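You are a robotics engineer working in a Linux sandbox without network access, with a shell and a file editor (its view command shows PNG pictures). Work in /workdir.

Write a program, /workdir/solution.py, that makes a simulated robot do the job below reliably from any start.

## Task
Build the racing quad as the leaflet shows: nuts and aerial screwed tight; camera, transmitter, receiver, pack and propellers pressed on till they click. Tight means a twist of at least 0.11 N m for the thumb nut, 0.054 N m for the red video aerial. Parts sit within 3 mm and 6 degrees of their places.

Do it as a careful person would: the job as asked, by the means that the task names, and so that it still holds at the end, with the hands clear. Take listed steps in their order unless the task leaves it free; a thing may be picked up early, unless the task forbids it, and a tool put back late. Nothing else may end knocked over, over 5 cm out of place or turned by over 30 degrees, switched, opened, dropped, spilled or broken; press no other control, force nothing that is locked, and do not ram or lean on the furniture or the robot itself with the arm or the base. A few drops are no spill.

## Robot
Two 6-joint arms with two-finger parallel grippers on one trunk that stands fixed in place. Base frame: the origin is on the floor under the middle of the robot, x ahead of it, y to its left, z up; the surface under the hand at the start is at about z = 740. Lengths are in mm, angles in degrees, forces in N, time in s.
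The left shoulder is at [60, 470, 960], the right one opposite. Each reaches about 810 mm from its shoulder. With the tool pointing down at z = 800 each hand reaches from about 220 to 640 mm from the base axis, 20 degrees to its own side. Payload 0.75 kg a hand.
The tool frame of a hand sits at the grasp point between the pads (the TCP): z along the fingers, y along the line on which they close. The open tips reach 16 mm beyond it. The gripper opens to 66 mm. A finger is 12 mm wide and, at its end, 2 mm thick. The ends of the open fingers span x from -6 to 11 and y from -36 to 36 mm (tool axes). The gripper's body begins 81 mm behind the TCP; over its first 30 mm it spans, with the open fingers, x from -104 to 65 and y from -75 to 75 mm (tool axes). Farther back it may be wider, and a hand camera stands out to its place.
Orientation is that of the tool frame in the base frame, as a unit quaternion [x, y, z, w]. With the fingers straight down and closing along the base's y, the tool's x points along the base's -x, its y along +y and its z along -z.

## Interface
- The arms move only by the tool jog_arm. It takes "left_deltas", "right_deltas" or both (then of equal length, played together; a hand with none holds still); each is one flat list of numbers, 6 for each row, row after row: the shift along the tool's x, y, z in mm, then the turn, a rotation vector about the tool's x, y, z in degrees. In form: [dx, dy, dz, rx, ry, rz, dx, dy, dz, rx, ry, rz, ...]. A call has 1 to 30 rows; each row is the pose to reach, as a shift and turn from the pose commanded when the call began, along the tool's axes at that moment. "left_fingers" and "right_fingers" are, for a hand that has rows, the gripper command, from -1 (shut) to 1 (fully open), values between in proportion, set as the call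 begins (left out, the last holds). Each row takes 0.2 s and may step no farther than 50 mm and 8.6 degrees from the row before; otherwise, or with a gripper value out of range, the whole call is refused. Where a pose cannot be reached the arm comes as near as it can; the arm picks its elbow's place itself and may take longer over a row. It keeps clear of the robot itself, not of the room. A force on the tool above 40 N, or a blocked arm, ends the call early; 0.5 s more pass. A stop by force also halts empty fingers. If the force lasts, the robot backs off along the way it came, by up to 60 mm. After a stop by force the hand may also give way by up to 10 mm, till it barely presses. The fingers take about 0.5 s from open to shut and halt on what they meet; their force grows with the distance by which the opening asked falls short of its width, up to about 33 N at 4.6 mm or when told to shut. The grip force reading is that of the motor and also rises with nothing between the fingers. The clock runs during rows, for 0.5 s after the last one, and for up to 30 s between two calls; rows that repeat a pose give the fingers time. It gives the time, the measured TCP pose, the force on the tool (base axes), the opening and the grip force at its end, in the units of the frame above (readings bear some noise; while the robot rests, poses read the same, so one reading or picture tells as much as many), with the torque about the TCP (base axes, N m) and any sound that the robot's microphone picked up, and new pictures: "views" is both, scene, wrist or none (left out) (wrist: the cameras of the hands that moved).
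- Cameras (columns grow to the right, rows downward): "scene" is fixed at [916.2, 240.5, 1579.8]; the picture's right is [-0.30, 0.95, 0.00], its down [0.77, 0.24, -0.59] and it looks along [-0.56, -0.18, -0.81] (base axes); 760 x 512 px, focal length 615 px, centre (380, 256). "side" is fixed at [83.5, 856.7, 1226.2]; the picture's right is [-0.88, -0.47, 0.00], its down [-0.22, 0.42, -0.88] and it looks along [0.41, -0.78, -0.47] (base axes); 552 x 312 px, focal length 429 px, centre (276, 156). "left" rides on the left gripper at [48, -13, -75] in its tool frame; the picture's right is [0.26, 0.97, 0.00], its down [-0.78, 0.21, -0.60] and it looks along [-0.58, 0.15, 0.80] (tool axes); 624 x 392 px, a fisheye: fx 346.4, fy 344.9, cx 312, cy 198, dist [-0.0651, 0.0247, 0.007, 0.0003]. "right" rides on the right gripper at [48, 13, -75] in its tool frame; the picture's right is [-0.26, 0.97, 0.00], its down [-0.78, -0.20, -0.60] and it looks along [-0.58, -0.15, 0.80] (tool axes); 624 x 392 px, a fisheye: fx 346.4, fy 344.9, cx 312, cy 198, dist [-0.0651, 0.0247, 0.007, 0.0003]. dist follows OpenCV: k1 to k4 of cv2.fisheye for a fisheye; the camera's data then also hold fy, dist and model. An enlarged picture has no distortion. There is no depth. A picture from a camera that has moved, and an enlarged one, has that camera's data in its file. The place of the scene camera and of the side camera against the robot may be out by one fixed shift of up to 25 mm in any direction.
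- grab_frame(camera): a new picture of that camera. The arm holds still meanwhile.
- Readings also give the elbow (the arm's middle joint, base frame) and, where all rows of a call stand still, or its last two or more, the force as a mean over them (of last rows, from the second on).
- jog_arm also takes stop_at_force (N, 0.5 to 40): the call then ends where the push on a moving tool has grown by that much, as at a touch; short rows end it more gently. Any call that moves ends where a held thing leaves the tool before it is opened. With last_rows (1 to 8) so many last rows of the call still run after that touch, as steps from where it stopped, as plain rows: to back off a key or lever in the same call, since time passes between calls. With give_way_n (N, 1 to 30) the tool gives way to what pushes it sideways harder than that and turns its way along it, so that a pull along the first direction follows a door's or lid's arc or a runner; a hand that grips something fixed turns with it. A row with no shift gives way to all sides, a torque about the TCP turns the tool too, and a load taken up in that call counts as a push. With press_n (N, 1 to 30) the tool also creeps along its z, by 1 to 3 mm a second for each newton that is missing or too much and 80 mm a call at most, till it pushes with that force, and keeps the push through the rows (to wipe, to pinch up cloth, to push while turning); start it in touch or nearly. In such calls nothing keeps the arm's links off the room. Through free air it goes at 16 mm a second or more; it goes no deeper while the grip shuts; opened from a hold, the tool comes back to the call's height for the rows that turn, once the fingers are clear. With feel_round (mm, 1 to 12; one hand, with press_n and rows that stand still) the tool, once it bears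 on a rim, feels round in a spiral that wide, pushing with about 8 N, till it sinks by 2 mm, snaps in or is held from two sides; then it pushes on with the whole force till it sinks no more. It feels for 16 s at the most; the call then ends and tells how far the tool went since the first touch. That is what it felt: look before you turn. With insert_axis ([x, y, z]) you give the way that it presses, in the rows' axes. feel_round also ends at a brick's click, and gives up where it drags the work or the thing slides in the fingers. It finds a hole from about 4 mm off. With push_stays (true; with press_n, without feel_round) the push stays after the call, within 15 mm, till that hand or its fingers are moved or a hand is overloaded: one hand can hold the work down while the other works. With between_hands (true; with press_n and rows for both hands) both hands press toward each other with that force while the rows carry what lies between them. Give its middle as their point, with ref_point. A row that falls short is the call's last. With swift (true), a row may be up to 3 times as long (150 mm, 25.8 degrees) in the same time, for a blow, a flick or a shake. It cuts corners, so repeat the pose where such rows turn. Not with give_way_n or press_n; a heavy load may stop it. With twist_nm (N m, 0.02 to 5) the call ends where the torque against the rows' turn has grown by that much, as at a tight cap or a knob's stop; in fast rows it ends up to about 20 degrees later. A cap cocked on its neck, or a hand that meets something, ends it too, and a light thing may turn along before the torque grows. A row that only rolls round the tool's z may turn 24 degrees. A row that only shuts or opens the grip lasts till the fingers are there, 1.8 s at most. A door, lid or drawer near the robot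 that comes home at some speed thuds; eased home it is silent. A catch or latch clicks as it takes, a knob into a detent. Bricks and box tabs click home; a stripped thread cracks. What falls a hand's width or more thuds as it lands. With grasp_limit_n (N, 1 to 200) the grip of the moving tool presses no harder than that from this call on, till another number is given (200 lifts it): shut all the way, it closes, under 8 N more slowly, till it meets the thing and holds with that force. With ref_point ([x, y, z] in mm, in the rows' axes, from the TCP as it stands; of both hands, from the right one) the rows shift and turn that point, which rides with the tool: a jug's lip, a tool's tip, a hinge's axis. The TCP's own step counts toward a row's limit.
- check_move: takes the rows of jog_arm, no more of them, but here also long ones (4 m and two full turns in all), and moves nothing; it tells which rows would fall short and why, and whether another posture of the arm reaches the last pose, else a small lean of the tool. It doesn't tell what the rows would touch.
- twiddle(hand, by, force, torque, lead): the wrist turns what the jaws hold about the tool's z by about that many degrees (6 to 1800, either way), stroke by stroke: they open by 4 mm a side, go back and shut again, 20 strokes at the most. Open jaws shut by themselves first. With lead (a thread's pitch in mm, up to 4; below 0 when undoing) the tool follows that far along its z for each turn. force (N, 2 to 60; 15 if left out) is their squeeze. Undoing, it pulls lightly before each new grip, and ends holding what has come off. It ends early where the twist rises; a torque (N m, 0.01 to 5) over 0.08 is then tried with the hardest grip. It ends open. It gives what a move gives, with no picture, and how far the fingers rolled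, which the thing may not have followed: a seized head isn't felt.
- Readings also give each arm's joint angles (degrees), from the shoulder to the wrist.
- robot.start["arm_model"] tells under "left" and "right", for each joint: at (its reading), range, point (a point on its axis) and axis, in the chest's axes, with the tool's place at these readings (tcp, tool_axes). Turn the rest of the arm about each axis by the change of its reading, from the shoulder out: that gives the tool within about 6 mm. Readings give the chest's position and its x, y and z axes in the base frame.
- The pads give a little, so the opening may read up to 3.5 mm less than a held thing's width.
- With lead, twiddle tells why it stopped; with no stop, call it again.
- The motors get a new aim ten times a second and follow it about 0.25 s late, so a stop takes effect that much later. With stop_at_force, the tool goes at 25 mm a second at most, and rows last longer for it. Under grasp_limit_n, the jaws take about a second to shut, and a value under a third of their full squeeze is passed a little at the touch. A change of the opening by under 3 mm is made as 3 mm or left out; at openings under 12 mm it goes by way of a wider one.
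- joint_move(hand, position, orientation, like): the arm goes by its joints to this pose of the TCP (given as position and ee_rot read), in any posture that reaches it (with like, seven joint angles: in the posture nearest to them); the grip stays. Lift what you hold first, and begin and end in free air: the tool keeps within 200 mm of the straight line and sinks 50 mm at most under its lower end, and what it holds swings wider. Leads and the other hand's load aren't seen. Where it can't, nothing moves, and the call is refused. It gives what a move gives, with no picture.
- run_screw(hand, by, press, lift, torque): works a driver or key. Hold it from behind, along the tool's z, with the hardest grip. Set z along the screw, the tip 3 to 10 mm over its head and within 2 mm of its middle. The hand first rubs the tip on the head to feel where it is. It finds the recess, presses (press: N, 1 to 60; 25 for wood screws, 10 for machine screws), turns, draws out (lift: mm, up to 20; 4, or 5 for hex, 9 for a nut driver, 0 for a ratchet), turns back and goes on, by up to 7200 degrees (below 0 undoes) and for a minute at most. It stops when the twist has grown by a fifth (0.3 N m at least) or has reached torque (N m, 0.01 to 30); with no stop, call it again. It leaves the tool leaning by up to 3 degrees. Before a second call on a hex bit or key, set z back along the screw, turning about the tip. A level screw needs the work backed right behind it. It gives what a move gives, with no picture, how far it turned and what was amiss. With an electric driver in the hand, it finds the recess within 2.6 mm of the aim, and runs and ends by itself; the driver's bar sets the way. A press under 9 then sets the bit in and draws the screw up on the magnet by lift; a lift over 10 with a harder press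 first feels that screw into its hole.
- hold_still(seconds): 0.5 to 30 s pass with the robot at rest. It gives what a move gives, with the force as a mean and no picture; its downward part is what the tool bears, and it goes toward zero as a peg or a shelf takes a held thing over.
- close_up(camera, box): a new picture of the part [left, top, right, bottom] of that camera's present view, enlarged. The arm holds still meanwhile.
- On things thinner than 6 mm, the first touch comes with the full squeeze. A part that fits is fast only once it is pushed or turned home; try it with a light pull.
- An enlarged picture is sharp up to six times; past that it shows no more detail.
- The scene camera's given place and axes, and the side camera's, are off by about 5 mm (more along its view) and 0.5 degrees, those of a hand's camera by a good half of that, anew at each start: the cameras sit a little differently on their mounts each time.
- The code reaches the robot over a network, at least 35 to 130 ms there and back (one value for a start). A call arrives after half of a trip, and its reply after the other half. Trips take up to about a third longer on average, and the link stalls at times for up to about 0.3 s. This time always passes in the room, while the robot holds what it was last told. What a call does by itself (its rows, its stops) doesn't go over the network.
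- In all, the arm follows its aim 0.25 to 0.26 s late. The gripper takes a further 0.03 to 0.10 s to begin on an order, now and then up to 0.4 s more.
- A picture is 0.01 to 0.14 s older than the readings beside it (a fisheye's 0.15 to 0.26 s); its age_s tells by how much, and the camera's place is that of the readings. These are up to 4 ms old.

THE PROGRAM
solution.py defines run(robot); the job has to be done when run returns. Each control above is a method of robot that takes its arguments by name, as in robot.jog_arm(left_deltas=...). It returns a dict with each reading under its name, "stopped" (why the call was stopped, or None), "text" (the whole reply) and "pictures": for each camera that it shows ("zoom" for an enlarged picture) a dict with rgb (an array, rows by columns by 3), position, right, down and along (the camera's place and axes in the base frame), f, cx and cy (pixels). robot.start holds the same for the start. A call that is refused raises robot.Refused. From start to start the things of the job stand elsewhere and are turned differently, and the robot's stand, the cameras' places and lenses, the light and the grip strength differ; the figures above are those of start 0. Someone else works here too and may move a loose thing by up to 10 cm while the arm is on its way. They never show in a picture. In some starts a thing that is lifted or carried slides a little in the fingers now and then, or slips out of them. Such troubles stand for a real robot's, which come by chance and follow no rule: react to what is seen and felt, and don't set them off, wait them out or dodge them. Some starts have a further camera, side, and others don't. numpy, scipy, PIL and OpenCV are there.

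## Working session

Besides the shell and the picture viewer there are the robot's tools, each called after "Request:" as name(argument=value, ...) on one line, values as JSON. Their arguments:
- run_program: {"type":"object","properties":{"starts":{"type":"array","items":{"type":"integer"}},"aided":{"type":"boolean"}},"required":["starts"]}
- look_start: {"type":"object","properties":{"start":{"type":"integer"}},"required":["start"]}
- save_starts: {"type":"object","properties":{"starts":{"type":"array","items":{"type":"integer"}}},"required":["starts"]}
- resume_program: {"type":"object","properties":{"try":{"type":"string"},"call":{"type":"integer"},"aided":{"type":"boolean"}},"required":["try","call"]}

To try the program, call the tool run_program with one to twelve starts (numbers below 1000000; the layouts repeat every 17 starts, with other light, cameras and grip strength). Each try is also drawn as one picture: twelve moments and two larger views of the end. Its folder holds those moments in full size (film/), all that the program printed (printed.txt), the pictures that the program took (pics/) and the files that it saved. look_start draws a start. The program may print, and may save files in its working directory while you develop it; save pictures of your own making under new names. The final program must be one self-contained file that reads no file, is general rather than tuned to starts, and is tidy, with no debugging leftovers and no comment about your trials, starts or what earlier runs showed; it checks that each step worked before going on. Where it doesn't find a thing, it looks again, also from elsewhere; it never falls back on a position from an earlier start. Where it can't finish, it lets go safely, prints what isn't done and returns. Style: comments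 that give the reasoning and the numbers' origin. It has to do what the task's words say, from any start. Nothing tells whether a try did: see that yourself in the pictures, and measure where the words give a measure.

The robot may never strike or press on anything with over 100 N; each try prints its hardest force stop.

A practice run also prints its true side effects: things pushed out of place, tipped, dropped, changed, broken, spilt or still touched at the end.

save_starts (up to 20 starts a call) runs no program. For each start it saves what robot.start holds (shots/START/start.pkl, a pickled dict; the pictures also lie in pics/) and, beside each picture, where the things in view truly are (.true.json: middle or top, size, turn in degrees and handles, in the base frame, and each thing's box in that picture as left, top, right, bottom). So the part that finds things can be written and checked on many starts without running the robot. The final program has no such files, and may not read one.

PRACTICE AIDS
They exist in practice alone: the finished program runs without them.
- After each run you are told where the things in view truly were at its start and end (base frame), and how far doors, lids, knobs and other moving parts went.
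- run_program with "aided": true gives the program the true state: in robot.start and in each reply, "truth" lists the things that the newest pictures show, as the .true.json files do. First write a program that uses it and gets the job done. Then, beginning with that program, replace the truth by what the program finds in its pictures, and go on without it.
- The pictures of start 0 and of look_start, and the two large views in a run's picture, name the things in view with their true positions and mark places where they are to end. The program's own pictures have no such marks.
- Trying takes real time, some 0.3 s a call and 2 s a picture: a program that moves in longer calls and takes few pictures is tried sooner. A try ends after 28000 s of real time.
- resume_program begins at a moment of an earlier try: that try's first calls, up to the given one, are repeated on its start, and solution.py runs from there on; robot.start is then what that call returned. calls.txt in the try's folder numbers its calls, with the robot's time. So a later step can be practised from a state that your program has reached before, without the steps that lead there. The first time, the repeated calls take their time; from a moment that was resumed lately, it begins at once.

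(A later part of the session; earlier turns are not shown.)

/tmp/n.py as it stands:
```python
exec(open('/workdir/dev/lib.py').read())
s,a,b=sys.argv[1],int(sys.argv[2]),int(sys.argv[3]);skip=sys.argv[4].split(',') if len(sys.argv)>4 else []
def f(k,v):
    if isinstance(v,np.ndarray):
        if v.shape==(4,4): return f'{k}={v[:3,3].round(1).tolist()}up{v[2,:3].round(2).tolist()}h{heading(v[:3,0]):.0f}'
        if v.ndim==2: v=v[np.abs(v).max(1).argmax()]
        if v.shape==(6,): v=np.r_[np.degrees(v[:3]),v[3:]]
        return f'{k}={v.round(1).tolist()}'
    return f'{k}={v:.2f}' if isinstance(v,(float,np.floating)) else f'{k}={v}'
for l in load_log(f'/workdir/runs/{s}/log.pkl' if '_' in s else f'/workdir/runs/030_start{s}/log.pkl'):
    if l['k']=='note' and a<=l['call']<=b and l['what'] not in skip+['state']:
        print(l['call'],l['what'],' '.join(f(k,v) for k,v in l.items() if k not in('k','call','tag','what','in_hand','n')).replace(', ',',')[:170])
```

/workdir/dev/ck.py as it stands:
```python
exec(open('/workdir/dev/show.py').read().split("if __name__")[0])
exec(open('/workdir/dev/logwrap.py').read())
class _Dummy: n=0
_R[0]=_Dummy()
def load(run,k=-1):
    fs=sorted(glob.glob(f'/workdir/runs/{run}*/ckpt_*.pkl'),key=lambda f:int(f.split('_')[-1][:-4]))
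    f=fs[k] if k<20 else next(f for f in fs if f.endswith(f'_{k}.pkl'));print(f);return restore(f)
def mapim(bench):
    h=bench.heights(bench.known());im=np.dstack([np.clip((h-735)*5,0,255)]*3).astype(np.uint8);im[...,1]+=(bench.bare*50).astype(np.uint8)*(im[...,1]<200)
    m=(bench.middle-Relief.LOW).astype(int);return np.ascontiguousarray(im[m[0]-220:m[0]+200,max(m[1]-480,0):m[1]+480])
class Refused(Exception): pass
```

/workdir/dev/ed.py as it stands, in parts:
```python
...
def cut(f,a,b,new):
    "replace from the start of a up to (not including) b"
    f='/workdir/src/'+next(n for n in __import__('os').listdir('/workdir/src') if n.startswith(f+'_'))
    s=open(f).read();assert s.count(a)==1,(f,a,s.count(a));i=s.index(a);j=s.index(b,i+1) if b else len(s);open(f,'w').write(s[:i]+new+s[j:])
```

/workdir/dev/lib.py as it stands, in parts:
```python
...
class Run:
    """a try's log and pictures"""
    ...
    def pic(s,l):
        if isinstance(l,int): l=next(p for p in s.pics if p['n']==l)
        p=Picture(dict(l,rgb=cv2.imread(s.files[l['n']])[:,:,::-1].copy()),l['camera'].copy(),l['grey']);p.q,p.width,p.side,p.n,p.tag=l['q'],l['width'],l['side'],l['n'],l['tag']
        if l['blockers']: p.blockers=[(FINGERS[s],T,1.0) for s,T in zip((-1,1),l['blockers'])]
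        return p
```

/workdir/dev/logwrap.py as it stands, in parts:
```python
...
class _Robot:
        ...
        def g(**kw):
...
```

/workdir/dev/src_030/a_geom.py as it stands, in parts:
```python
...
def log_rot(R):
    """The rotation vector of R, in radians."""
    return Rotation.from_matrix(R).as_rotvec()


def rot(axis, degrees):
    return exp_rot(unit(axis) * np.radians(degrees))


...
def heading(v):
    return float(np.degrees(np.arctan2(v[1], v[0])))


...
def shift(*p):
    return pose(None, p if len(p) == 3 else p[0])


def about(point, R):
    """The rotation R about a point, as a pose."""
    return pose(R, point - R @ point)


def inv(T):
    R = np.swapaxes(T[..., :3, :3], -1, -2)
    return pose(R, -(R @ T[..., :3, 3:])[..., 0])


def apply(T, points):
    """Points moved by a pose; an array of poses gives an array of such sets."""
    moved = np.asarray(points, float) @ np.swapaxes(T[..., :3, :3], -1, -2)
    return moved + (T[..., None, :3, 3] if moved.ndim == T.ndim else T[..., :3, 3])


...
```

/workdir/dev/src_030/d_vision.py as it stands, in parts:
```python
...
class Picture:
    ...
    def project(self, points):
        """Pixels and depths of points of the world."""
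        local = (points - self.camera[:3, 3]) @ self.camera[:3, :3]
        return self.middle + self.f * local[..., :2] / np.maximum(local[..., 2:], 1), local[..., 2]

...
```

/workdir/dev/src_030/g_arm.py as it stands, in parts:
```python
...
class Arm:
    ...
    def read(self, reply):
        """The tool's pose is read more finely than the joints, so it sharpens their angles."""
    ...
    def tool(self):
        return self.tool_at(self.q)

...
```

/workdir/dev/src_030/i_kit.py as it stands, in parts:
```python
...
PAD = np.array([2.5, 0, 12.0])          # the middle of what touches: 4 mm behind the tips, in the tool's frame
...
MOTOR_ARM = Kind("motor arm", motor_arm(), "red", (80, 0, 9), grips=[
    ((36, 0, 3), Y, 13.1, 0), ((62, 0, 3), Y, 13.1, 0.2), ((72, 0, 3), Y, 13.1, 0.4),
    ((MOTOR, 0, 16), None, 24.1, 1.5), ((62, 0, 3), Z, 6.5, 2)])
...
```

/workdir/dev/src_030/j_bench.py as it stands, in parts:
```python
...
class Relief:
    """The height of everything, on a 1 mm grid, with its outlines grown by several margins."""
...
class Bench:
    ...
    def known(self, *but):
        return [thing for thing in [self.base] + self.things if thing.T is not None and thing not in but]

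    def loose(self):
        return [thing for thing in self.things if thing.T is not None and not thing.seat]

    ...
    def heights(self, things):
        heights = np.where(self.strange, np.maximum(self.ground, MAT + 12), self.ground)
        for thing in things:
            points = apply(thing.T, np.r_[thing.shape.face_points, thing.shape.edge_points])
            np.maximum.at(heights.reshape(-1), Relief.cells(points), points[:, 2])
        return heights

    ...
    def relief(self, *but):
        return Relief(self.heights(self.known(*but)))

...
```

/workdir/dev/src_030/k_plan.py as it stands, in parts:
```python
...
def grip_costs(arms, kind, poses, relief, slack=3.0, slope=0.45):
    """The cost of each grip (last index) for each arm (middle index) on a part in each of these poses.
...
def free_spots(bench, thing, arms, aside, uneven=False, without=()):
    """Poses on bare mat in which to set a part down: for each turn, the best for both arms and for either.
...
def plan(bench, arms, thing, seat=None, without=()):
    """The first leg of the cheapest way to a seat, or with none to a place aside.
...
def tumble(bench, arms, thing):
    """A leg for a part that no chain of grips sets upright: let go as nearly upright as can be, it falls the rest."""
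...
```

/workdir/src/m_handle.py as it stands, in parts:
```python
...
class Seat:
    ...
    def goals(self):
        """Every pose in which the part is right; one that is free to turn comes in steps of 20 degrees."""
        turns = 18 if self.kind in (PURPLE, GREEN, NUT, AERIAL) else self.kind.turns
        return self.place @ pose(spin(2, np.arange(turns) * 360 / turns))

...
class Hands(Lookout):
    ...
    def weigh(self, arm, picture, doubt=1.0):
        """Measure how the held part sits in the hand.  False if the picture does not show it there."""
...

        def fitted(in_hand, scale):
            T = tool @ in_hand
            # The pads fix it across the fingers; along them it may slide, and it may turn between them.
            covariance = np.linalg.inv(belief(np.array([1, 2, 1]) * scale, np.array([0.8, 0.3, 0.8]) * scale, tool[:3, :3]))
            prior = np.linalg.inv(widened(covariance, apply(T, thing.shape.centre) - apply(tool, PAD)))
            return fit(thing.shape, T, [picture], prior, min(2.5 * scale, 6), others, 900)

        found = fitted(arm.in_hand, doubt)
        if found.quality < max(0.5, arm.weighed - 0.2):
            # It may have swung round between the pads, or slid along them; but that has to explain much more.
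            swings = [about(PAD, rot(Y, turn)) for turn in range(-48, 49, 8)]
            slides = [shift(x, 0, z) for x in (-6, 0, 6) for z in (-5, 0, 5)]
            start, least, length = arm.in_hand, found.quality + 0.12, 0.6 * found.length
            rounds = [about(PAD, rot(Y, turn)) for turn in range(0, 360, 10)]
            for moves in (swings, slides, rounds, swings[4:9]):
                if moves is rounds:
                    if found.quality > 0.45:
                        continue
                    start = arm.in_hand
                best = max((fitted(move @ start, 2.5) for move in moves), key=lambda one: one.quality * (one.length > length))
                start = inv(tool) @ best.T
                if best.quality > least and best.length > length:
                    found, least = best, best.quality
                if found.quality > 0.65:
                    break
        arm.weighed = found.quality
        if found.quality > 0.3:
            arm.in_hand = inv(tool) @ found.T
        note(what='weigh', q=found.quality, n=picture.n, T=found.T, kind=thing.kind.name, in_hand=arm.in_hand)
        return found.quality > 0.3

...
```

View /workdir/runs/030_start64/film.png

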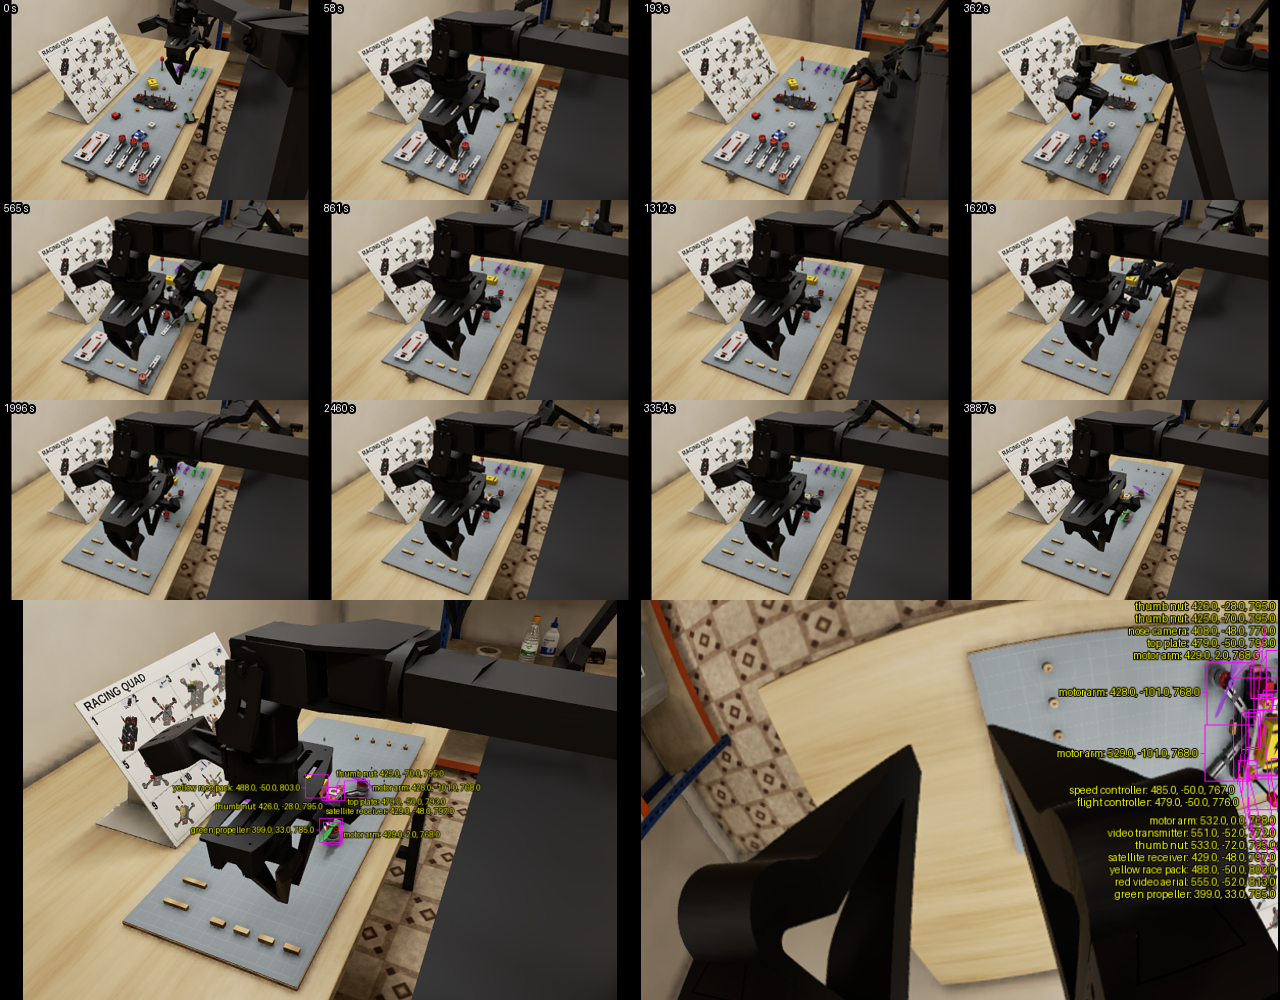

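View /workdir/runs/030_start53/film.png

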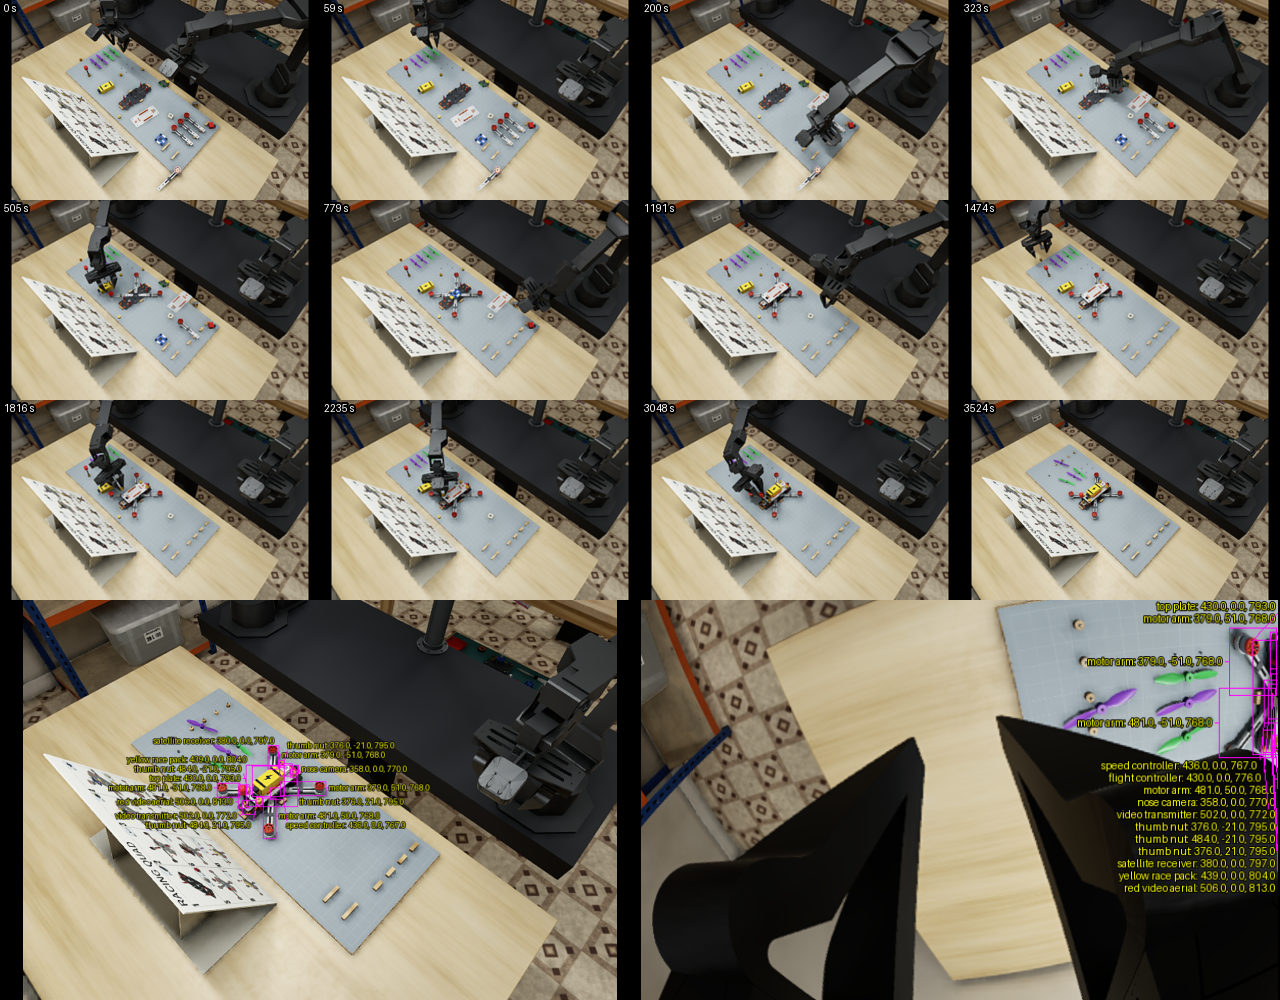

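```bash
cd /workdir; python3 /tmp/n.py 53 1290 1400 turn,press | tail -32; cat > /tmp/k2.py <<'E'
exec(open('/workdir/dev/ck.py').read())
b,seats=load('030_start53',1469);B=b.bench;seat=seats[16]
for th in B.loose():
    print(th.kind.name,th.T[:3,3],th.T[2,:3],heading(th.T[:3,0]),B.middle,len(th.failed));h=B.heights(B.known(th))
    if th.kind is seat.kind:
        for d in (0,2,4,7):
            r=Relief(h-d);print(d,[(sl,slope,grip_costs(b.arms,th.kind,th.T[None],r,sl,slope).min((0,2)).round(1).tolist()) for sl in (3,1) for slope in (.45,.65)])
        print('last',grip_costs(b.arms,th.kind,seat.goals(),B.relief(th),.5).min((0,2)))
        sp=free_spots(B,th,b.arms,False);print('spots',len(sp),(sp[:,2,2]>.99).sum(),grip_costs(b.arms,th.kind,sp,B.relief(th)).min((0,2)),tumble(B,b.arms,th))
        l=plan(B,b.arms,th,seat);print(l and (l.cost,l.arm.side,l.direct))
cv2.imwrite('/tmp/map.png',mapim(B))
E
python3 /tmp/k2.py
```

```text
1305 stroke side=right lean=30.00 degrees=90
1359 push clicks=4 due=4
1364 sight q=0.64 off=[0.1,-0.5,0.1,0.2,-1.2,-0.7]
1369 leg kind=purple propeller seat=True side=right cost=4.07 direct=False
1372 hover q=0.85 off=[-0.0,-0.0,0.2,0.2,0.0,0.2]
1374 grip width=11.80 expected=12.80 high=0.08
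1376 weigh q=0.82 T=[404.2,-311.5,792.3]up[-0.01,0.01,1.0]h-179 kind=purple propeller
1384 sight q=0.63 off=[-0.0,-0.2,-0.0,0.2,-0.0,-0.7]
1399 noplan kind=purple propeller
/workdir/runs/030_start53/ckpt_1469.pkl
purple propeller [ 422.41 -298.23  749.  ] [-0. -0.  1.] 18.369768400337243 [440.06  -0.05] 0
0 [(3, 0.45, [inf, inf]), (3, 0.65, [inf, inf]), (1, 0.45, [inf, inf]), (1, 0.65, [inf, inf])]
2 [(3, 0.45, [inf, inf]), (3, 0.65, [inf, inf]), (1, 0.45, [inf, inf]), (1, 0.65, [inf, inf])]
4 [(3, 0.45, [inf, inf]), (3, 0.65, [inf, inf]), (1, 0.45, [inf, inf]), (1, 0.65, [inf, inf])]
7 [(3, 0.45, [inf, inf]), (3, 0.65, [inf, inf]), (1, 0.45, [inf, inf]), (1, 0.65, [inf, inf])]
last [0.38  inf]
spots 252 126 [0.07 0.07] None
None
green propeller [ 481.83 -173.55  749.  ] [ 0. -0.  1.] 19.639275575929563 [440.06  -0.05] 0
purple propeller [ 433.63 -174.07  749.  ] [-0.  0.  1.] 11.31855741805709 [440.06  -0.05] 0
0 [(3, 0.45, [inf, 0.1]), (3, 0.65, [inf, 0.1]), (1, 0.45, [inf, 0.1]), (1, 0.65, [inf, 0.1])]
2 [(3, 0.45, [inf, 0.1]), (3, 0.65, [inf, 0.1]), (1, 0.45, [inf, 0.1]), (1, 0.65, [inf, 0.1])]
4 [(3, 0.45, [inf, 0.1]), (3, 0.65, [inf, 0.1]), (1, 0.45, [inf, 0.1]), (1, 0.65, [inf, 0.1])]
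7 [(3, 0.45, [inf, 0.1]), (3, 0.65, [inf, 0.1]), (1, 0.45, [inf, 0.1]), (1, 0.65, [inf, 0.1])]
last [0.38  inf]
spots 252 126 [0.07 0.07] None
(np.float64(4.078646951615483), 'right', False)
green propeller [ 398.78 -173.3   749.  ] [ 0. -0.  1.] -0.13456123427005515 [440.06  -0.05] 0
```

```bash
cd /workdir; cat > /tmp/g.py <<'E'
exec(open('/workdir/dev/ck.py').read())
b,seats=load('030_start56',150);R=Run('030_start56');arm=b.arms[0]
th=next(t for t in b.bench.things if t.kind is MOTOR_ARM and abs(t.T[0,3]-488)<8)
ih=next(n for n in R.notes if n['what']=='weigh' and n['call']==160)['in_hand']
print(apply(inv(ih),PAD),ih[:3,:3].round(2),b.bench.base.T[:3,3])
ims=[]
for n in (160,162,166):
    p=R.pic(n);tool=p.camera@inv(arm.mount);im=p.rgb.copy()
    for turn,col in ((0,(0,255,0)),(180,(255,0,255)),(-150,(0,255,255)),(150,(255,255,0))):
        pts=apply(tool@about(PAD,rot(Y,turn))@ih,th.shape.edge_points[:500]);px,d=p.project(pts)[:2]
        for u,v in px[np.isfinite(px).all(1)&(np.abs(px)<5000).all(1)]: cv2.circle(im,(int(u),int(v)),1,col,-1)
    ims.append(cv2.resize(im,(620,int(620*im.shape[0]/im.shape[1]))))
H=max(i.shape[0] for i in ims);cv2.imwrite('/tmp/g.png',np.hstack([np.pad(i,((0,H-i.shape[0]),(0,0),(0,0))) for i in ims])[...,::-1])
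E
python3 /tmp/g.py; sed -n 155,172p runs/030_start56/calls.txt | cut -c1-220; grep -n "def zoom" -A22 src/g_arm.py
```

```text
/workdir/runs/030_start56/ckpt_150.pkl
[62.01 -0.03  2.7 ] [[-0.99  0.01 -0.17]
 [ 0.01  1.   -0.  ]
 [ 0.17 -0.   -0.99]] [480.07  39.87 757.48]
155 431.6 s jog_arm
156 431.6 s close_up
157 434.5 s jog_arm
158 436.1 s jog_arm
159 438.3 s jog_arm
160 438.4 s close_up
161 444.0 s jog_arm
162 444.1 s close_up
163 446.8 s jog_arm
164 451.0 s jog_arm
165 454.8 s jog_arm
166 454.9 s close_up
167 457.0 s jog_arm
168 459.2 s jog_arm
169 462.4 s jog_arm
170 462.6 s close_up
171 466.4 s jog_arm
172 466.5 s close_up
264:    def zoom(self, target=None, radius=60.0):
265-        """An enlarged picture of a ball round the target, or of the whole middle of the view."""
266-        camera, lens = self.tool @ self.mount, self.lens
267-        size, centre, half = np.array([624, 392]), np.array([312, 196]), 196
268-        if target is not None:
269-            local = apply(inv(camera), target)
270-            off = np.arctan2(norm(local[:2]), local[2])
271-            centre = (lens["cx"], lens["cy"]) + lens["f"] * off * (1 + lens["dist"][0] * off ** 2) * unit(local[:2])
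272-            half = int(np.clip(lens["f"] * np.arctan2(radius, norm(local)), 55, 196))
273-        corner = np.clip(centre - half, 0, size - 2 * half).astype(int)
274-        box = np.r_[corner, corner + 2 * half].tolist()
275-        reply = self.robot.close_up(camera=self.side, box=box)
276-        self.listen(reply)
277-        picture = Picture(reply["pictures"]["zoom"], camera, self.grey)
278-        self.grey = picture.grey
279-        picture.q, picture.width = self.q, self.width
280-        picture.blockers = [(FINGERS[side], inv(self.mount) @ shift(0, side * self.width / 2, 0), 1.0) for side in (-1, 1)]
281-        return picture
282-
283-
```

View /tmp/g.png

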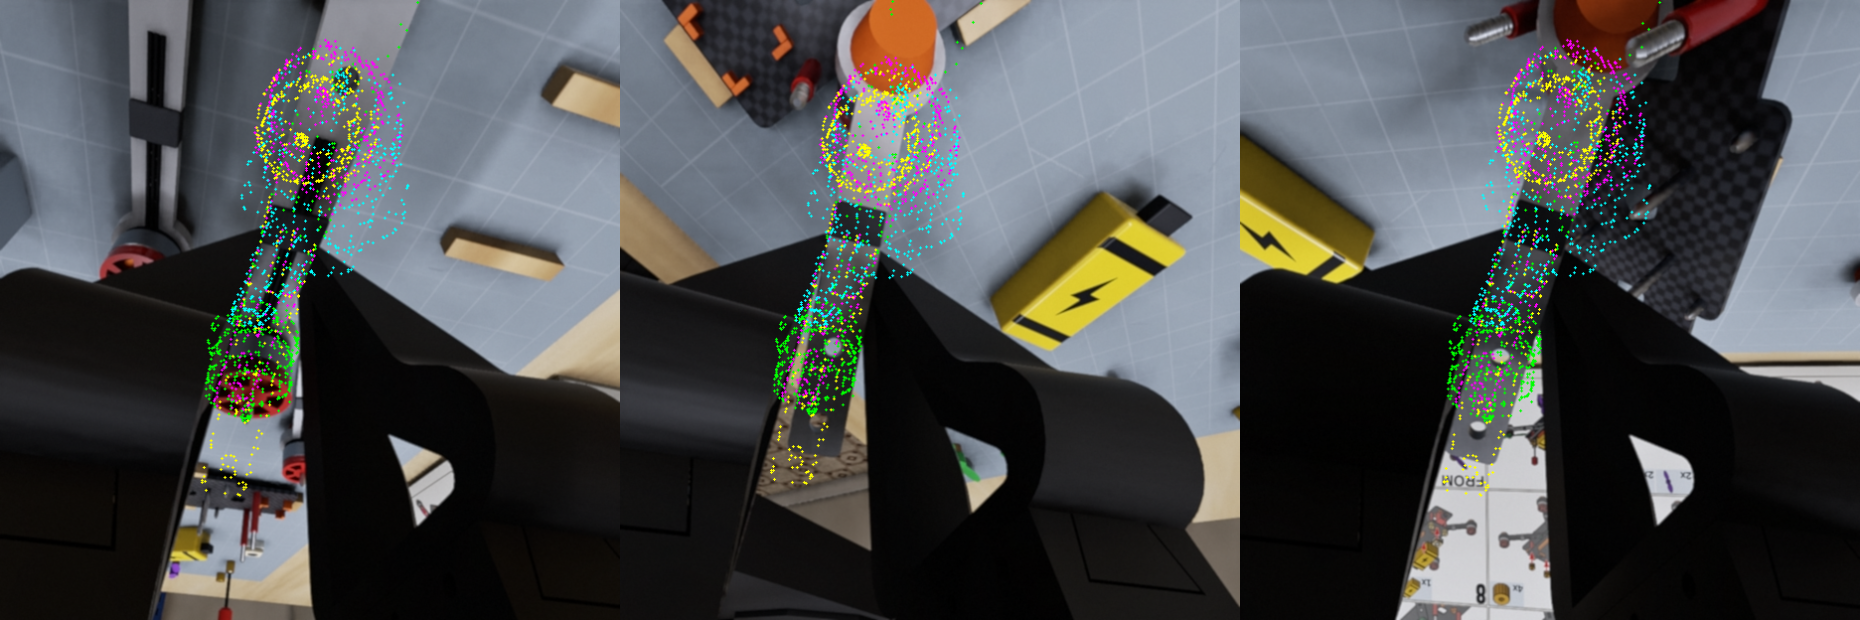

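```bash
cd /workdir; cat > /tmp/e1.py <<'E'
exec(open('/workdir/dev/ed.py').read())
cut('m','        found = fitted(arm.in_hand, doubt)\n','        arm.weighed = found.quality\n','''        found = fitted(arm.in_hand, doubt)
        if found.quality < max(0.5, arm.weighed - 0.2):
            # It may have swung round between the pads, or slid along them; but that has to explain much more.
            swings = [about(PAD, rot(Y, turn)) for turn in range(-48, 49, 8)]
            slides = [shift(x, 0, z) for x in (-6, 0, 6) for z in (-5, 0, 5)]
            start, least, length = arm.in_hand, found.quality + 0.12, 0.6 * found.length

            def best_of(starts):
                return max((fitted(T, 2.5) for T in starts), key=lambda one: one.quality * (one.length > length))

            for moves in (swings, slides, swings[4:9]):
                best = best_of(move @ start for move in moves)
                start = inv(tool) @ best.T
                if best.quality > least and best.length > length:
                    found, least = best, best.quality
                if found.quality > 0.65:
                    break
            if found.quality < 0.45 and thing.kind is MOTOR_ARM:
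                # Its heavy motor can swing it right over like a pendulum, while it slides along its length.
                best = best_of(about(PAD, rot(Y, turn)) @ arm.in_hand @ shift(x, 0, 0)
                               for turn in range(0, 360, 12) for x in range(-10, 31, 10))
                found = best if best.quality > max(least, 0.45) and best.length > length else found
''')
E
cat dev/ed.py; python3 /tmp/e1.py; sed -n 62,92p src/m_handle.py; cat > /tmp/f2.py <<'E'
exec(open('/workdir/dev/ck.py').read())
b,seats=load('030_start56',150);R=Run('030_start56');arm=b.arms[0]
th=next(t for t in b.bench.things if t.kind is MOTOR_ARM and abs(t.T[0,3]-488)<8)
ih=next(n for n in R.notes if n['what']=='weigh' and n['call']==160)['in_hand']
for n in (162,166):
    p=R.pic(n);arm.held=th;arm.in_hand=ih;arm.weighed=.62;t=time.time();print(b.weigh(arm,p),arm.weighed,np.degrees(log_rot((arm.in_hand@inv(ih))[:3,:3])),apply(inv(arm.in_hand),PAD),time.time()-t)
E
head -20 dev/show.py; python3 /tmp/f2.py
```

```text
def sub(f,a,b):
    f='/workdir/src/'+next(n for n in __import__('os').listdir('/workdir/src') if n.startswith(f+'_'))
    s=open(f).read();assert s.count(a)==1,(f,a,s.count(a));open(f,'w').write(s.replace(a,b))
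def cut(f,a,b,new):
    "replace from the start of a up to (not including) b"
    f='/workdir/src/'+next(n for n in __import__('os').listdir('/workdir/src') if n.startswith(f+'_'))
    s=open(f).read();assert s.count(a)==1,(f,a,s.count(a));i=s.index(a);j=s.index(b,i+1) if b else len(s);open(f,'w').write(s[:i]+new+s[j:])
            return fit(thing.shape, T, [picture], prior, min(2.5 * scale, 6), others, 900)

        found = fitted(arm.in_hand, doubt)
        if found.quality < max(0.5, arm.weighed - 0.2):
            # It may have swung round between the pads, or slid along them; but that has to explain much more.
            swings = [about(PAD, rot(Y, turn)) for turn in range(-48, 49, 8)]
            slides = [shift(x, 0, z) for x in (-6, 0, 6) for z in (-5, 0, 5)]
            start, least, length = arm.in_hand, found.quality + 0.12, 0.6 * found.length

            def best_of(starts):
                return max((fitted(T, 2.5) for T in starts), key=lambda one: one.quality * (one.length > length))

            for moves in (swings, slides, swings[4:9]):
                best = best_of(move @ start for move in moves)
                start = inv(tool) @ best.T
                if best.quality > least and best.length > length:
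                    found, least = best, best.quality
                if found.quality > 0.65:
                    break
            if found.quality < 0.45 and thing.kind is MOTOR_ARM:
                # Its heavy motor can swing it right over like a pendulum, while it slides along its length.
                best = best_of(about(PAD, rot(Y, turn)) @ arm.in_hand @ shift(x, 0, 0)
                               for turn in range(0, 360, 12) for x in range(-10, 31, 10))
                found = best if best.quality > max(least, 0.45) and best.length > length else found
        arm.weighed = found.quality
        if found.quality > 0.3:
            arm.in_hand = inv(tool) @ found.T
        note(what='weigh', q=found.quality, n=picture.n, T=found.T, kind=thing.kind.name, in_hand=arm.in_hand)
        return found.quality > 0.3

    def snap_held(self, arm, seat=None, doubt=1.0, free=True):
exec(open('/workdir/dev/lib.py').read())
def notes(R,lo=0,hi=1e9,what=None):
    for n in R.notes:
        if lo<=n['call']<=hi and n['what']!='state' and (what is None or n['what'] in what):
            d={k:(np.round(v,2).tolist() if isinstance(v,(np.ndarray,float,np.floating)) else v) for k,v in n.items() if k not in('k','tag','what','T','call','in_hand','n')}
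            if 'in_hand' in n: d['ih']=np.round(np.r_[np.degrees(log_rot(n['in_hand'][:3,:3])),n['in_hand'][:3,3]],1).tolist()
            if 'misses' in d and len(d['misses'])>2: m=n['misses'];d['misses']=np.round(np.r_[m[0],np.abs(m).max(0)],2).tolist()
            print(n['call'],n['what'],' '.join(f'{k}={v}' for k,v in d.items()).replace(', ',' '))
KINDS={k.name:k for k in KIT+[BASE]}
def overlay(R,n,size=400,crop=False,plain=False):
    p=R.pic(n);l=next(l for l in R.pics if l['n']==n);items=[]
    for m in R.notes:
        if m.get('n')==n and 'T' in m: items.append((KINDS[m['kind']].shape,m['T']))
    im=draw(p,[] if plain else items,size=size,crop=crop);cv2.putText(im,str(n),(4,16),0,.55,(0,255,255),2);return im
def sheet(R,ns,cols=3,size=400,**k): mont([overlay(R,n,size,**k) for n in ns],'pics/m.png',cols,1)
if __name__=='__main__':
    R=Run(sys.argv[1]);a=sys.argv[2:]
    if a and a[0]=='p': sheet(R,[int(x) for x in a[1:]],min(3,len(a)-1),420 if len(a)>3 else 624)
    elif a and a[0]=='r': sheet(R,[int(x) for x in a[1:]],min(3,len(a)-1),420 if len(a)>3 else 624,plain=True)
    else: notes(R,*[int(x) for x in a[:2]],what=a[2].split(',') if len(a)>2 else None)
/workdir/runs/030_start56/ckpt_150.pkl
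True 0.5229702769021579 [  1.95 132.77  -2.77] [40.49 -0.31  8.87] 4.751675844192505
False 0.2159937260184689 [0. 0. 0.] [62.01 -0.03  2.7 ] 5.13624119758606
```

```bash
cd /workdir; python3 /tmp/n.py 67 0 3000 turn,press,weigh,hover,aim,grip | awk 'f||/thumb nut/{f=1;print}' | head -90; grep -n "def settle" -A38 src/g_arm.py; sed -n 10,60p src/h_find.py; grep -n "def thumb_nut" -A10 src/c_models.py; cat runs/030_start67/printed.txt | tail -3 | cut -c1-600
```

```text
50 leg kind=thumb nut seat=False side=right cost=1.33 direct=True
68 leg kind=thumb nut seat=False side=left cost=0.17 direct=True
85 leg kind=thumb nut seat=False side=left cost=0.15 direct=True
100 leg kind=motor arm seat=True side=left cost=3.72 direct=True
155 engage misses=[-0.4,0.7,20.7] force=[-1.8,1.2,0.3]
157 down misses=[-0.3,0.6,1.3] force=[-0.7,1.3,2.3]
159 down misses=[0.0,0.3,0.6] force=[-1.9,3.1,9.5]
165 check q=0.68 misses=[0.0,0.2,0.2] turn=0.43 tilt=0.40
169 leg kind=motor arm seat=True side=left cost=0.68 direct=True
185 engage misses=[-0.2,0.1,20.2] force=[0.0,0.3,0.3]
187 down misses=[-0.1,-0.6,0.5] force=[-0.4,0.4,5.3]
193 check q=0.74 misses=[0.0,-0.7,0.1] turn=0.23 tilt=0.23
197 leg kind=motor arm seat=True side=left cost=8.37 direct=True
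211 engage misses=[-0.7,0.1,19.3] force=[-1.7,1.2,0.2]
213 down misses=[-0.9,0.0,-0.1] force=[-1.8,1.5,2.3]
219 check q=0.72 misses=[-0.9,0.3,0.4] turn=0.53 tilt=0.43
223 leg kind=motor arm seat=True side=left cost=3.30 direct=True
242 engage misses=[-0.5,0.7,19.5] force=[-2.6,2.1,0.9]
244 down misses=[0.2,-0.1,2.4] force=[-0.2,0.4,1.4]
246 down misses=[0.1,-0.1,-0.2] force=[-0.7,1.2,4.5]
252 check q=0.72 misses=[0.1,-0.4,0.5] turn=0.44 tilt=0.44
258 leg kind=speed controller seat=True side=left cost=1.81 direct=True
285 engage misses=[0.4,0.0,14.3] force=[-1.3,1.1,1.4]
287 down misses=[0.4,-0.1,2.0] force=[-0.2,0.6,3.9]
289 down misses=[0.4,0.0,2.2] force=[-3.6,2.5,8.8]
291 down misses=[0.5,-0.1,2.0] force=[-8.0,7.6,15.9]
297 check q=0.69 misses=[0.4,-0.2,0.4] turn=0.41 tilt=0.40
303 leg kind=flight controller seat=True side=left cost=1.22 direct=True
319 engage misses=[1.4,-1.9,13.4] force=[-2.4,2.4,7.3]
326 engage misses=[0.6,-0.3,7.5] force=[0.1,-0.9,1.0]
328 down misses=[0.5,-0.3,0.2] force=[-1.6,0.5,7.0]
334 check q=0.77 misses=[0.3,-0.3,-0.0] turn=0.18 tilt=0.18
340 leg kind=transmitter seat=True side=left cost=18.86 direct=False
359 leg kind=transmitter seat=True side=left cost=14.92 direct=False
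378 leg kind=transmitter seat=True side=left cost=8.05 direct=True
393 engage misses=[0.3,-0.1,1.7] force=[0.7,-0.5,1.2]
404 leg kind=camera seat=True side=right cost=9.92 direct=False
412 sight q=0.74 off=[-0.1,-0.1,0.0,-0.3,0.0,-0.4]
418 leg kind=camera seat=True side=left cost=13.05 direct=False
435 sight q=0.75 off=[-0.1,-0.0,0.0,0.0,-0.0,-0.2]
441 leg kind=camera seat=True side=left cost=9.30 direct=False
456 sight q=0.76 off=[0.1,0.2,0.1,0.0,0.2,-0.0]
462 leg kind=camera seat=True side=left cost=1.23 direct=True
479 engage misses=[-0.3,-0.2,0.8] force=[-1.0,1.2,3.0]
488 leg kind=top plate seat=True side=left cost=0.21 direct=True
500 engage misses=[0.3,-0.3,7.6] force=[0.9,-0.4,0.9]
502 down misses=[0.2,0.0,0.6] force=[-0.3,-1.1,9.0]
508 check q=0.79 misses=[-0.2,0.1,0.5] turn=0.26 tilt=0.20
512 sight q=0.84 off=[-0.0,-0.0,0.1,-0.4,0.0,-0.0]
516 leg kind=thumb nut seat=True side=left cost=0.18 direct=True
532 engage misses=[0.2,-0.9,4.4] force=[1.2,-0.5,0.5]
534 stroke side=left lean=0.16 degrees=315
575 stroke side=left lean=0.00 degrees=90
611 sight q=0.79 off=[-0.3,-0.3,0.4,-0.8,-1.0,-0.2]
615 leg kind=thumb nut seat=True side=left cost=0.18 direct=True
628 engage misses=[1.1,-1.0,7.4] force=[-0.4,-0.2,9.7]
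633 engage misses=[1.3,-1.0,7.3] force=[-1.6,1.2,9.0]
640 engage misses=[1.6,-1.3,7.2] force=[-0.3,-0.2,7.8]
645 engage misses=[0.9,-0.7,7.0] force=[0.6,0.0,9.5]
654 engage misses=[1.2,-1.8,6.9] force=[-2.0,1.8,9.9]
656 stroke side=left lean=0.17 degrees=315
672 sight q=0.83 off=[0.3,0.5,-0.1,0.1,-0.1,0.0]
676 check q=0.15 misses=[-1.2,0.5,-2.4] turn=0.63 tilt=0.63
680 sight q=0.83 off=[0.2,-0.1,0.1,-0.0,0.1,-0.4]
704 fallen q=0.70 T=[442.0,57.6,796.2]up[0.15,-0.99,0.01]h69
708 leg kind=thumb nut seat=True side=left cost=15.27 direct=False
726 sight q=0.82 off=[0.1,0.3,0.0,0.1,-0.1,-0.2]
730 leg kind=thumb nut seat=True side=right cost=12.09 direct=False
749 sight q=0.78 off=[-0.2,-0.5,-0.1,-0.2,-0.0,0.4]
753 leg kind=thumb nut seat=True side=left cost=1.80 direct=True
771 engage misses=[0.7,0.3,3.0] force=[0.6,-0.6,1.4]
773 stroke side=left lean=0.16 degrees=315
811 stroke side=left lean=0.00 degrees=90
878 sight q=0.80 off=[-0.6,-0.1,0.2,0.7,0.0,0.1]
882 check q=0.86 misses=[0.9,0.0,0.1] turn=0.18 tilt=0.32
882 stroke side=left lean=0.00 degrees=90
941 sight q=0.79 off=[-0.1,-0.1,0.9,-0.4,0.1,-0.2]
945 check q=0.86 misses=[1.1,0.8,0.1] turn=0.00 tilt=0.23
945 stroke side=left lean=0.00 degrees=90
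1006 sight q=0.80 off=[0.0,-0.1,0.5,0.3,0.0,-0.2]
1010 check q=0.85 misses=[0.9,0.4,-1.9] turn=0.00 tilt=0.25
1014 sight q=0.80 off=[0.6,0.3,-0.1,0.4,-0.2,-0.4]
1018 stroke side=left lean=0.00 degrees=90
1035 sight q=0.60 off=[2.1,0.6,0.5,2.0,-0.9,-1.3]
1039 check q=0.70 misses=[10.2,-4.7,0.4] turn=0.00 tilt=3.02
1043 sight q=0.37 off=[8.0,4.2,-2.8,5.3,-2.8,-2.1]
1067 fallen q=0.81 T=[425.7,58.4,790.0]up[-0.0,-0.01,1.0]h4
1071 leg kind=thumb nut seat=True side=left cost=1.09 direct=True
1136 engage misses=[-2.3,5.5,-0.6] force=[-8.6,9.4,19.2]
1142 engage misses=[-1.1,6.1,-0.5] force=[-7.8,9.2,18.4]
203:    def settle(self, T, point, within=0.5, tries=6, aside=0.0):
204-        """Bring a point of the tool to its place, with run-ups till it is near enough.
205-
206-        Its height scatters by 1.4 mm, so one that twice ends 3 mm high has met something.
207-        """
208-        goal = self.joints(T)
209-        if leeway(goal) < 0:
210-            return False
211-        step, high = self.run_up(goal, point, aside), 0
212-        for k in range(tries + 1):
213-            if (self.q - goal)[1] > 0.6 * step[1] and not self.follow([goal + step], 16, 0):
214-                return False
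215-            self.way = -np.sign(step)
216-            if not self.send([goal - self.lag_at(goal) + share * step for share in self.RUN_IN]):
217-                return False
218-            miss = apply(self.tool, point) - apply(T, point)
219-            high = high + 1 if miss[2] > 3 else 0
220-            if not high:
221-                self.learn(1)
222-            if high > 1 or not high and (k + 1 >= tries or norm(miss[:2]) < within * (1 + 0.2 * k) and miss[2] > -2):
223-                break
224-        return not high
225-
226-    def creep(self, step, pace=2.0, **options):
227-        """Shift the aim without regard to where the arm is, so that no joint is kicked."""
228-        here, count = self.tool, int(norm(step) / pace) + 2
229-        start = self.joints(here)
230-        return self.send([self.aim + self.joints(shift(step * min(k + 1, count) / count) @ here) - start
231-                          for k in range(count + 1)], **options)
232-
233-    def flex(self, force, point, q=None):
234-        """How far the aims must lead the joints for a point of the tool to push with this force."""
235-        q = self.q if q is None else q
236-        torques = np.degrees(jacobian(q, apply(chain(q)[0], point))[3:].T @ force) / 1000
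237-        return np.degrees(torques / self.STIFFNESS)
238-
239-    def swing(self, path, point, push, **options):
240-        """Go evenly along a path, a row for each pose, and push down on the way and at its end."""
241-        aims = []
class Kind:
    """A kind of part.  'turns' is how often it looks alike in a turn about its z; 0 if round.

    A fit has to reach the quality 'least' to count as found; more for a shape that is easily mimicked.
    """

    def __init__(self, name, shape, telltale, balance, turns=1, either_end=False, grips=(), least=0.43):
        self.name, self.shape, self.turns, self.least = name, shape, turns, least
        self.grips = Grips(shape, grips) if grips else None
        self.telltale, self.balance = HUES.index(telltale), np.array(balance, float)
        self.likes = [pose(rot(Z, k * 360 / max(turns, 1))) for k in range(max(turns, 1))]
        self.likes += [about(self.balance, rot(X, 180))] * either_end
        self.rests, self.aliases = self._rests(), self._aliases()
        self.templates = [self.template(rest) for rest in self.rests]

    def _rests(self):
        """The poses in which it lies still: upright, or on a low face of its hull that its weight falls within."""
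        planes = ConvexHull(self.shape.vertices - self.balance).equations
        feet = -planes[:, :3] * planes[:, 3:]
        planes = planes[(feet @ planes[:, :3].T + planes[:, 3]).max(1) < 0.02]
        planes = planes[(planes[:, 3] > 1.6 * planes[:, 3].max() - 2) | (planes[:, 2] < -0.99)]
        downs = []
        for plane in planes[np.argsort(0.1 * planes[:, 2] - planes[:, 3])]:
            if all(self.tilt_between(plane[:3], down) > 25 for down in downs):
                downs.append(plane[:3])
        return [self.grounded(align(down, -Z)) for down in sorted(downs, key=lambda down: down[2])]

    def _aliases(self):
        """The turns that lay the largest solid roughly on itself; only details tell them apart."""
        corners = max((solid.vertices for solid in self.shape.solids), key=lambda v: np.ptp(v, axis=0).prod())
        size, middle, aliases = np.ptp(corners, axis=0), (corners.min(0) + corners.max(0)) / 2, [EYE]
        for R in Rotation.create_group("O").as_matrix():
            if np.abs(np.abs(R) @ size - size).max() < 5.5 and all(self.apart(about(middle, R), T) > 3 for T in aliases):
                aliases.append(about(middle, R))
        return aliases[1:]

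    def tilt_between(self, a, b):
        """The angle between two directions of the part, as far as it can be told."""
        return min(angle(c, b) if self.turns else abs(angle(c, Z) - angle(b, Z))
                   for c in (like[:3, :3] @ a for like in self.likes))

    def grounded(self, R):
        """The pose, so turned, that has its balance over the origin and its lowest point at z = 0."""
        x, y, _ = R @ self.balance
        return pose(R, (-x, -y, -(self.shape.vertices @ R[2]).min()))

    def settled(self, T, ground):
        """The nearest pose in which it lies still on level ground of this height."""
        up = T[2, :3]
        ups = [like[:3, :3] @ rest[2, :3] for like in self.likes for rest in self.rests]
        if not self.turns:
92:def thumb_nut():
93-    """Its flat ends mirror the lamps, so they may have any colour, and its flutes the pale mat."""
94-    return Shape([rod("any", 6.9, 0, 11.05, side="brass"), Mark("any", disc(2.25), 11.05),
95-                  Mark("any", disc(2.25), 0, UNDER)], 0.6)
96-
97-
98-def race_pack():
99-    return Shape([
100-        Solid("yellow", rect(-35, 35, -17, 17), 0, 26, bevel=2.2),
101-        Solid("black", rect(35, 45, -6.9, 6.9), 14, 22, bevel=0.6)
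102-    ] + [Mark("black", rect(s * 21, s * 26.8, -15, 15), 26) for s in (-1, 1)], 1.3)
[1630] STOPPED stopped in row 11 (left hand): the force on the tool passed its limit at 41 N (the reading
#10 FAILED UNDONE 1636|Not done: thumb nut, thumb nut, thumb nut, receiver, pack, aerial, purple propeller, green propeller, green propeller, purple propeller
cpu 249 MB 478
```

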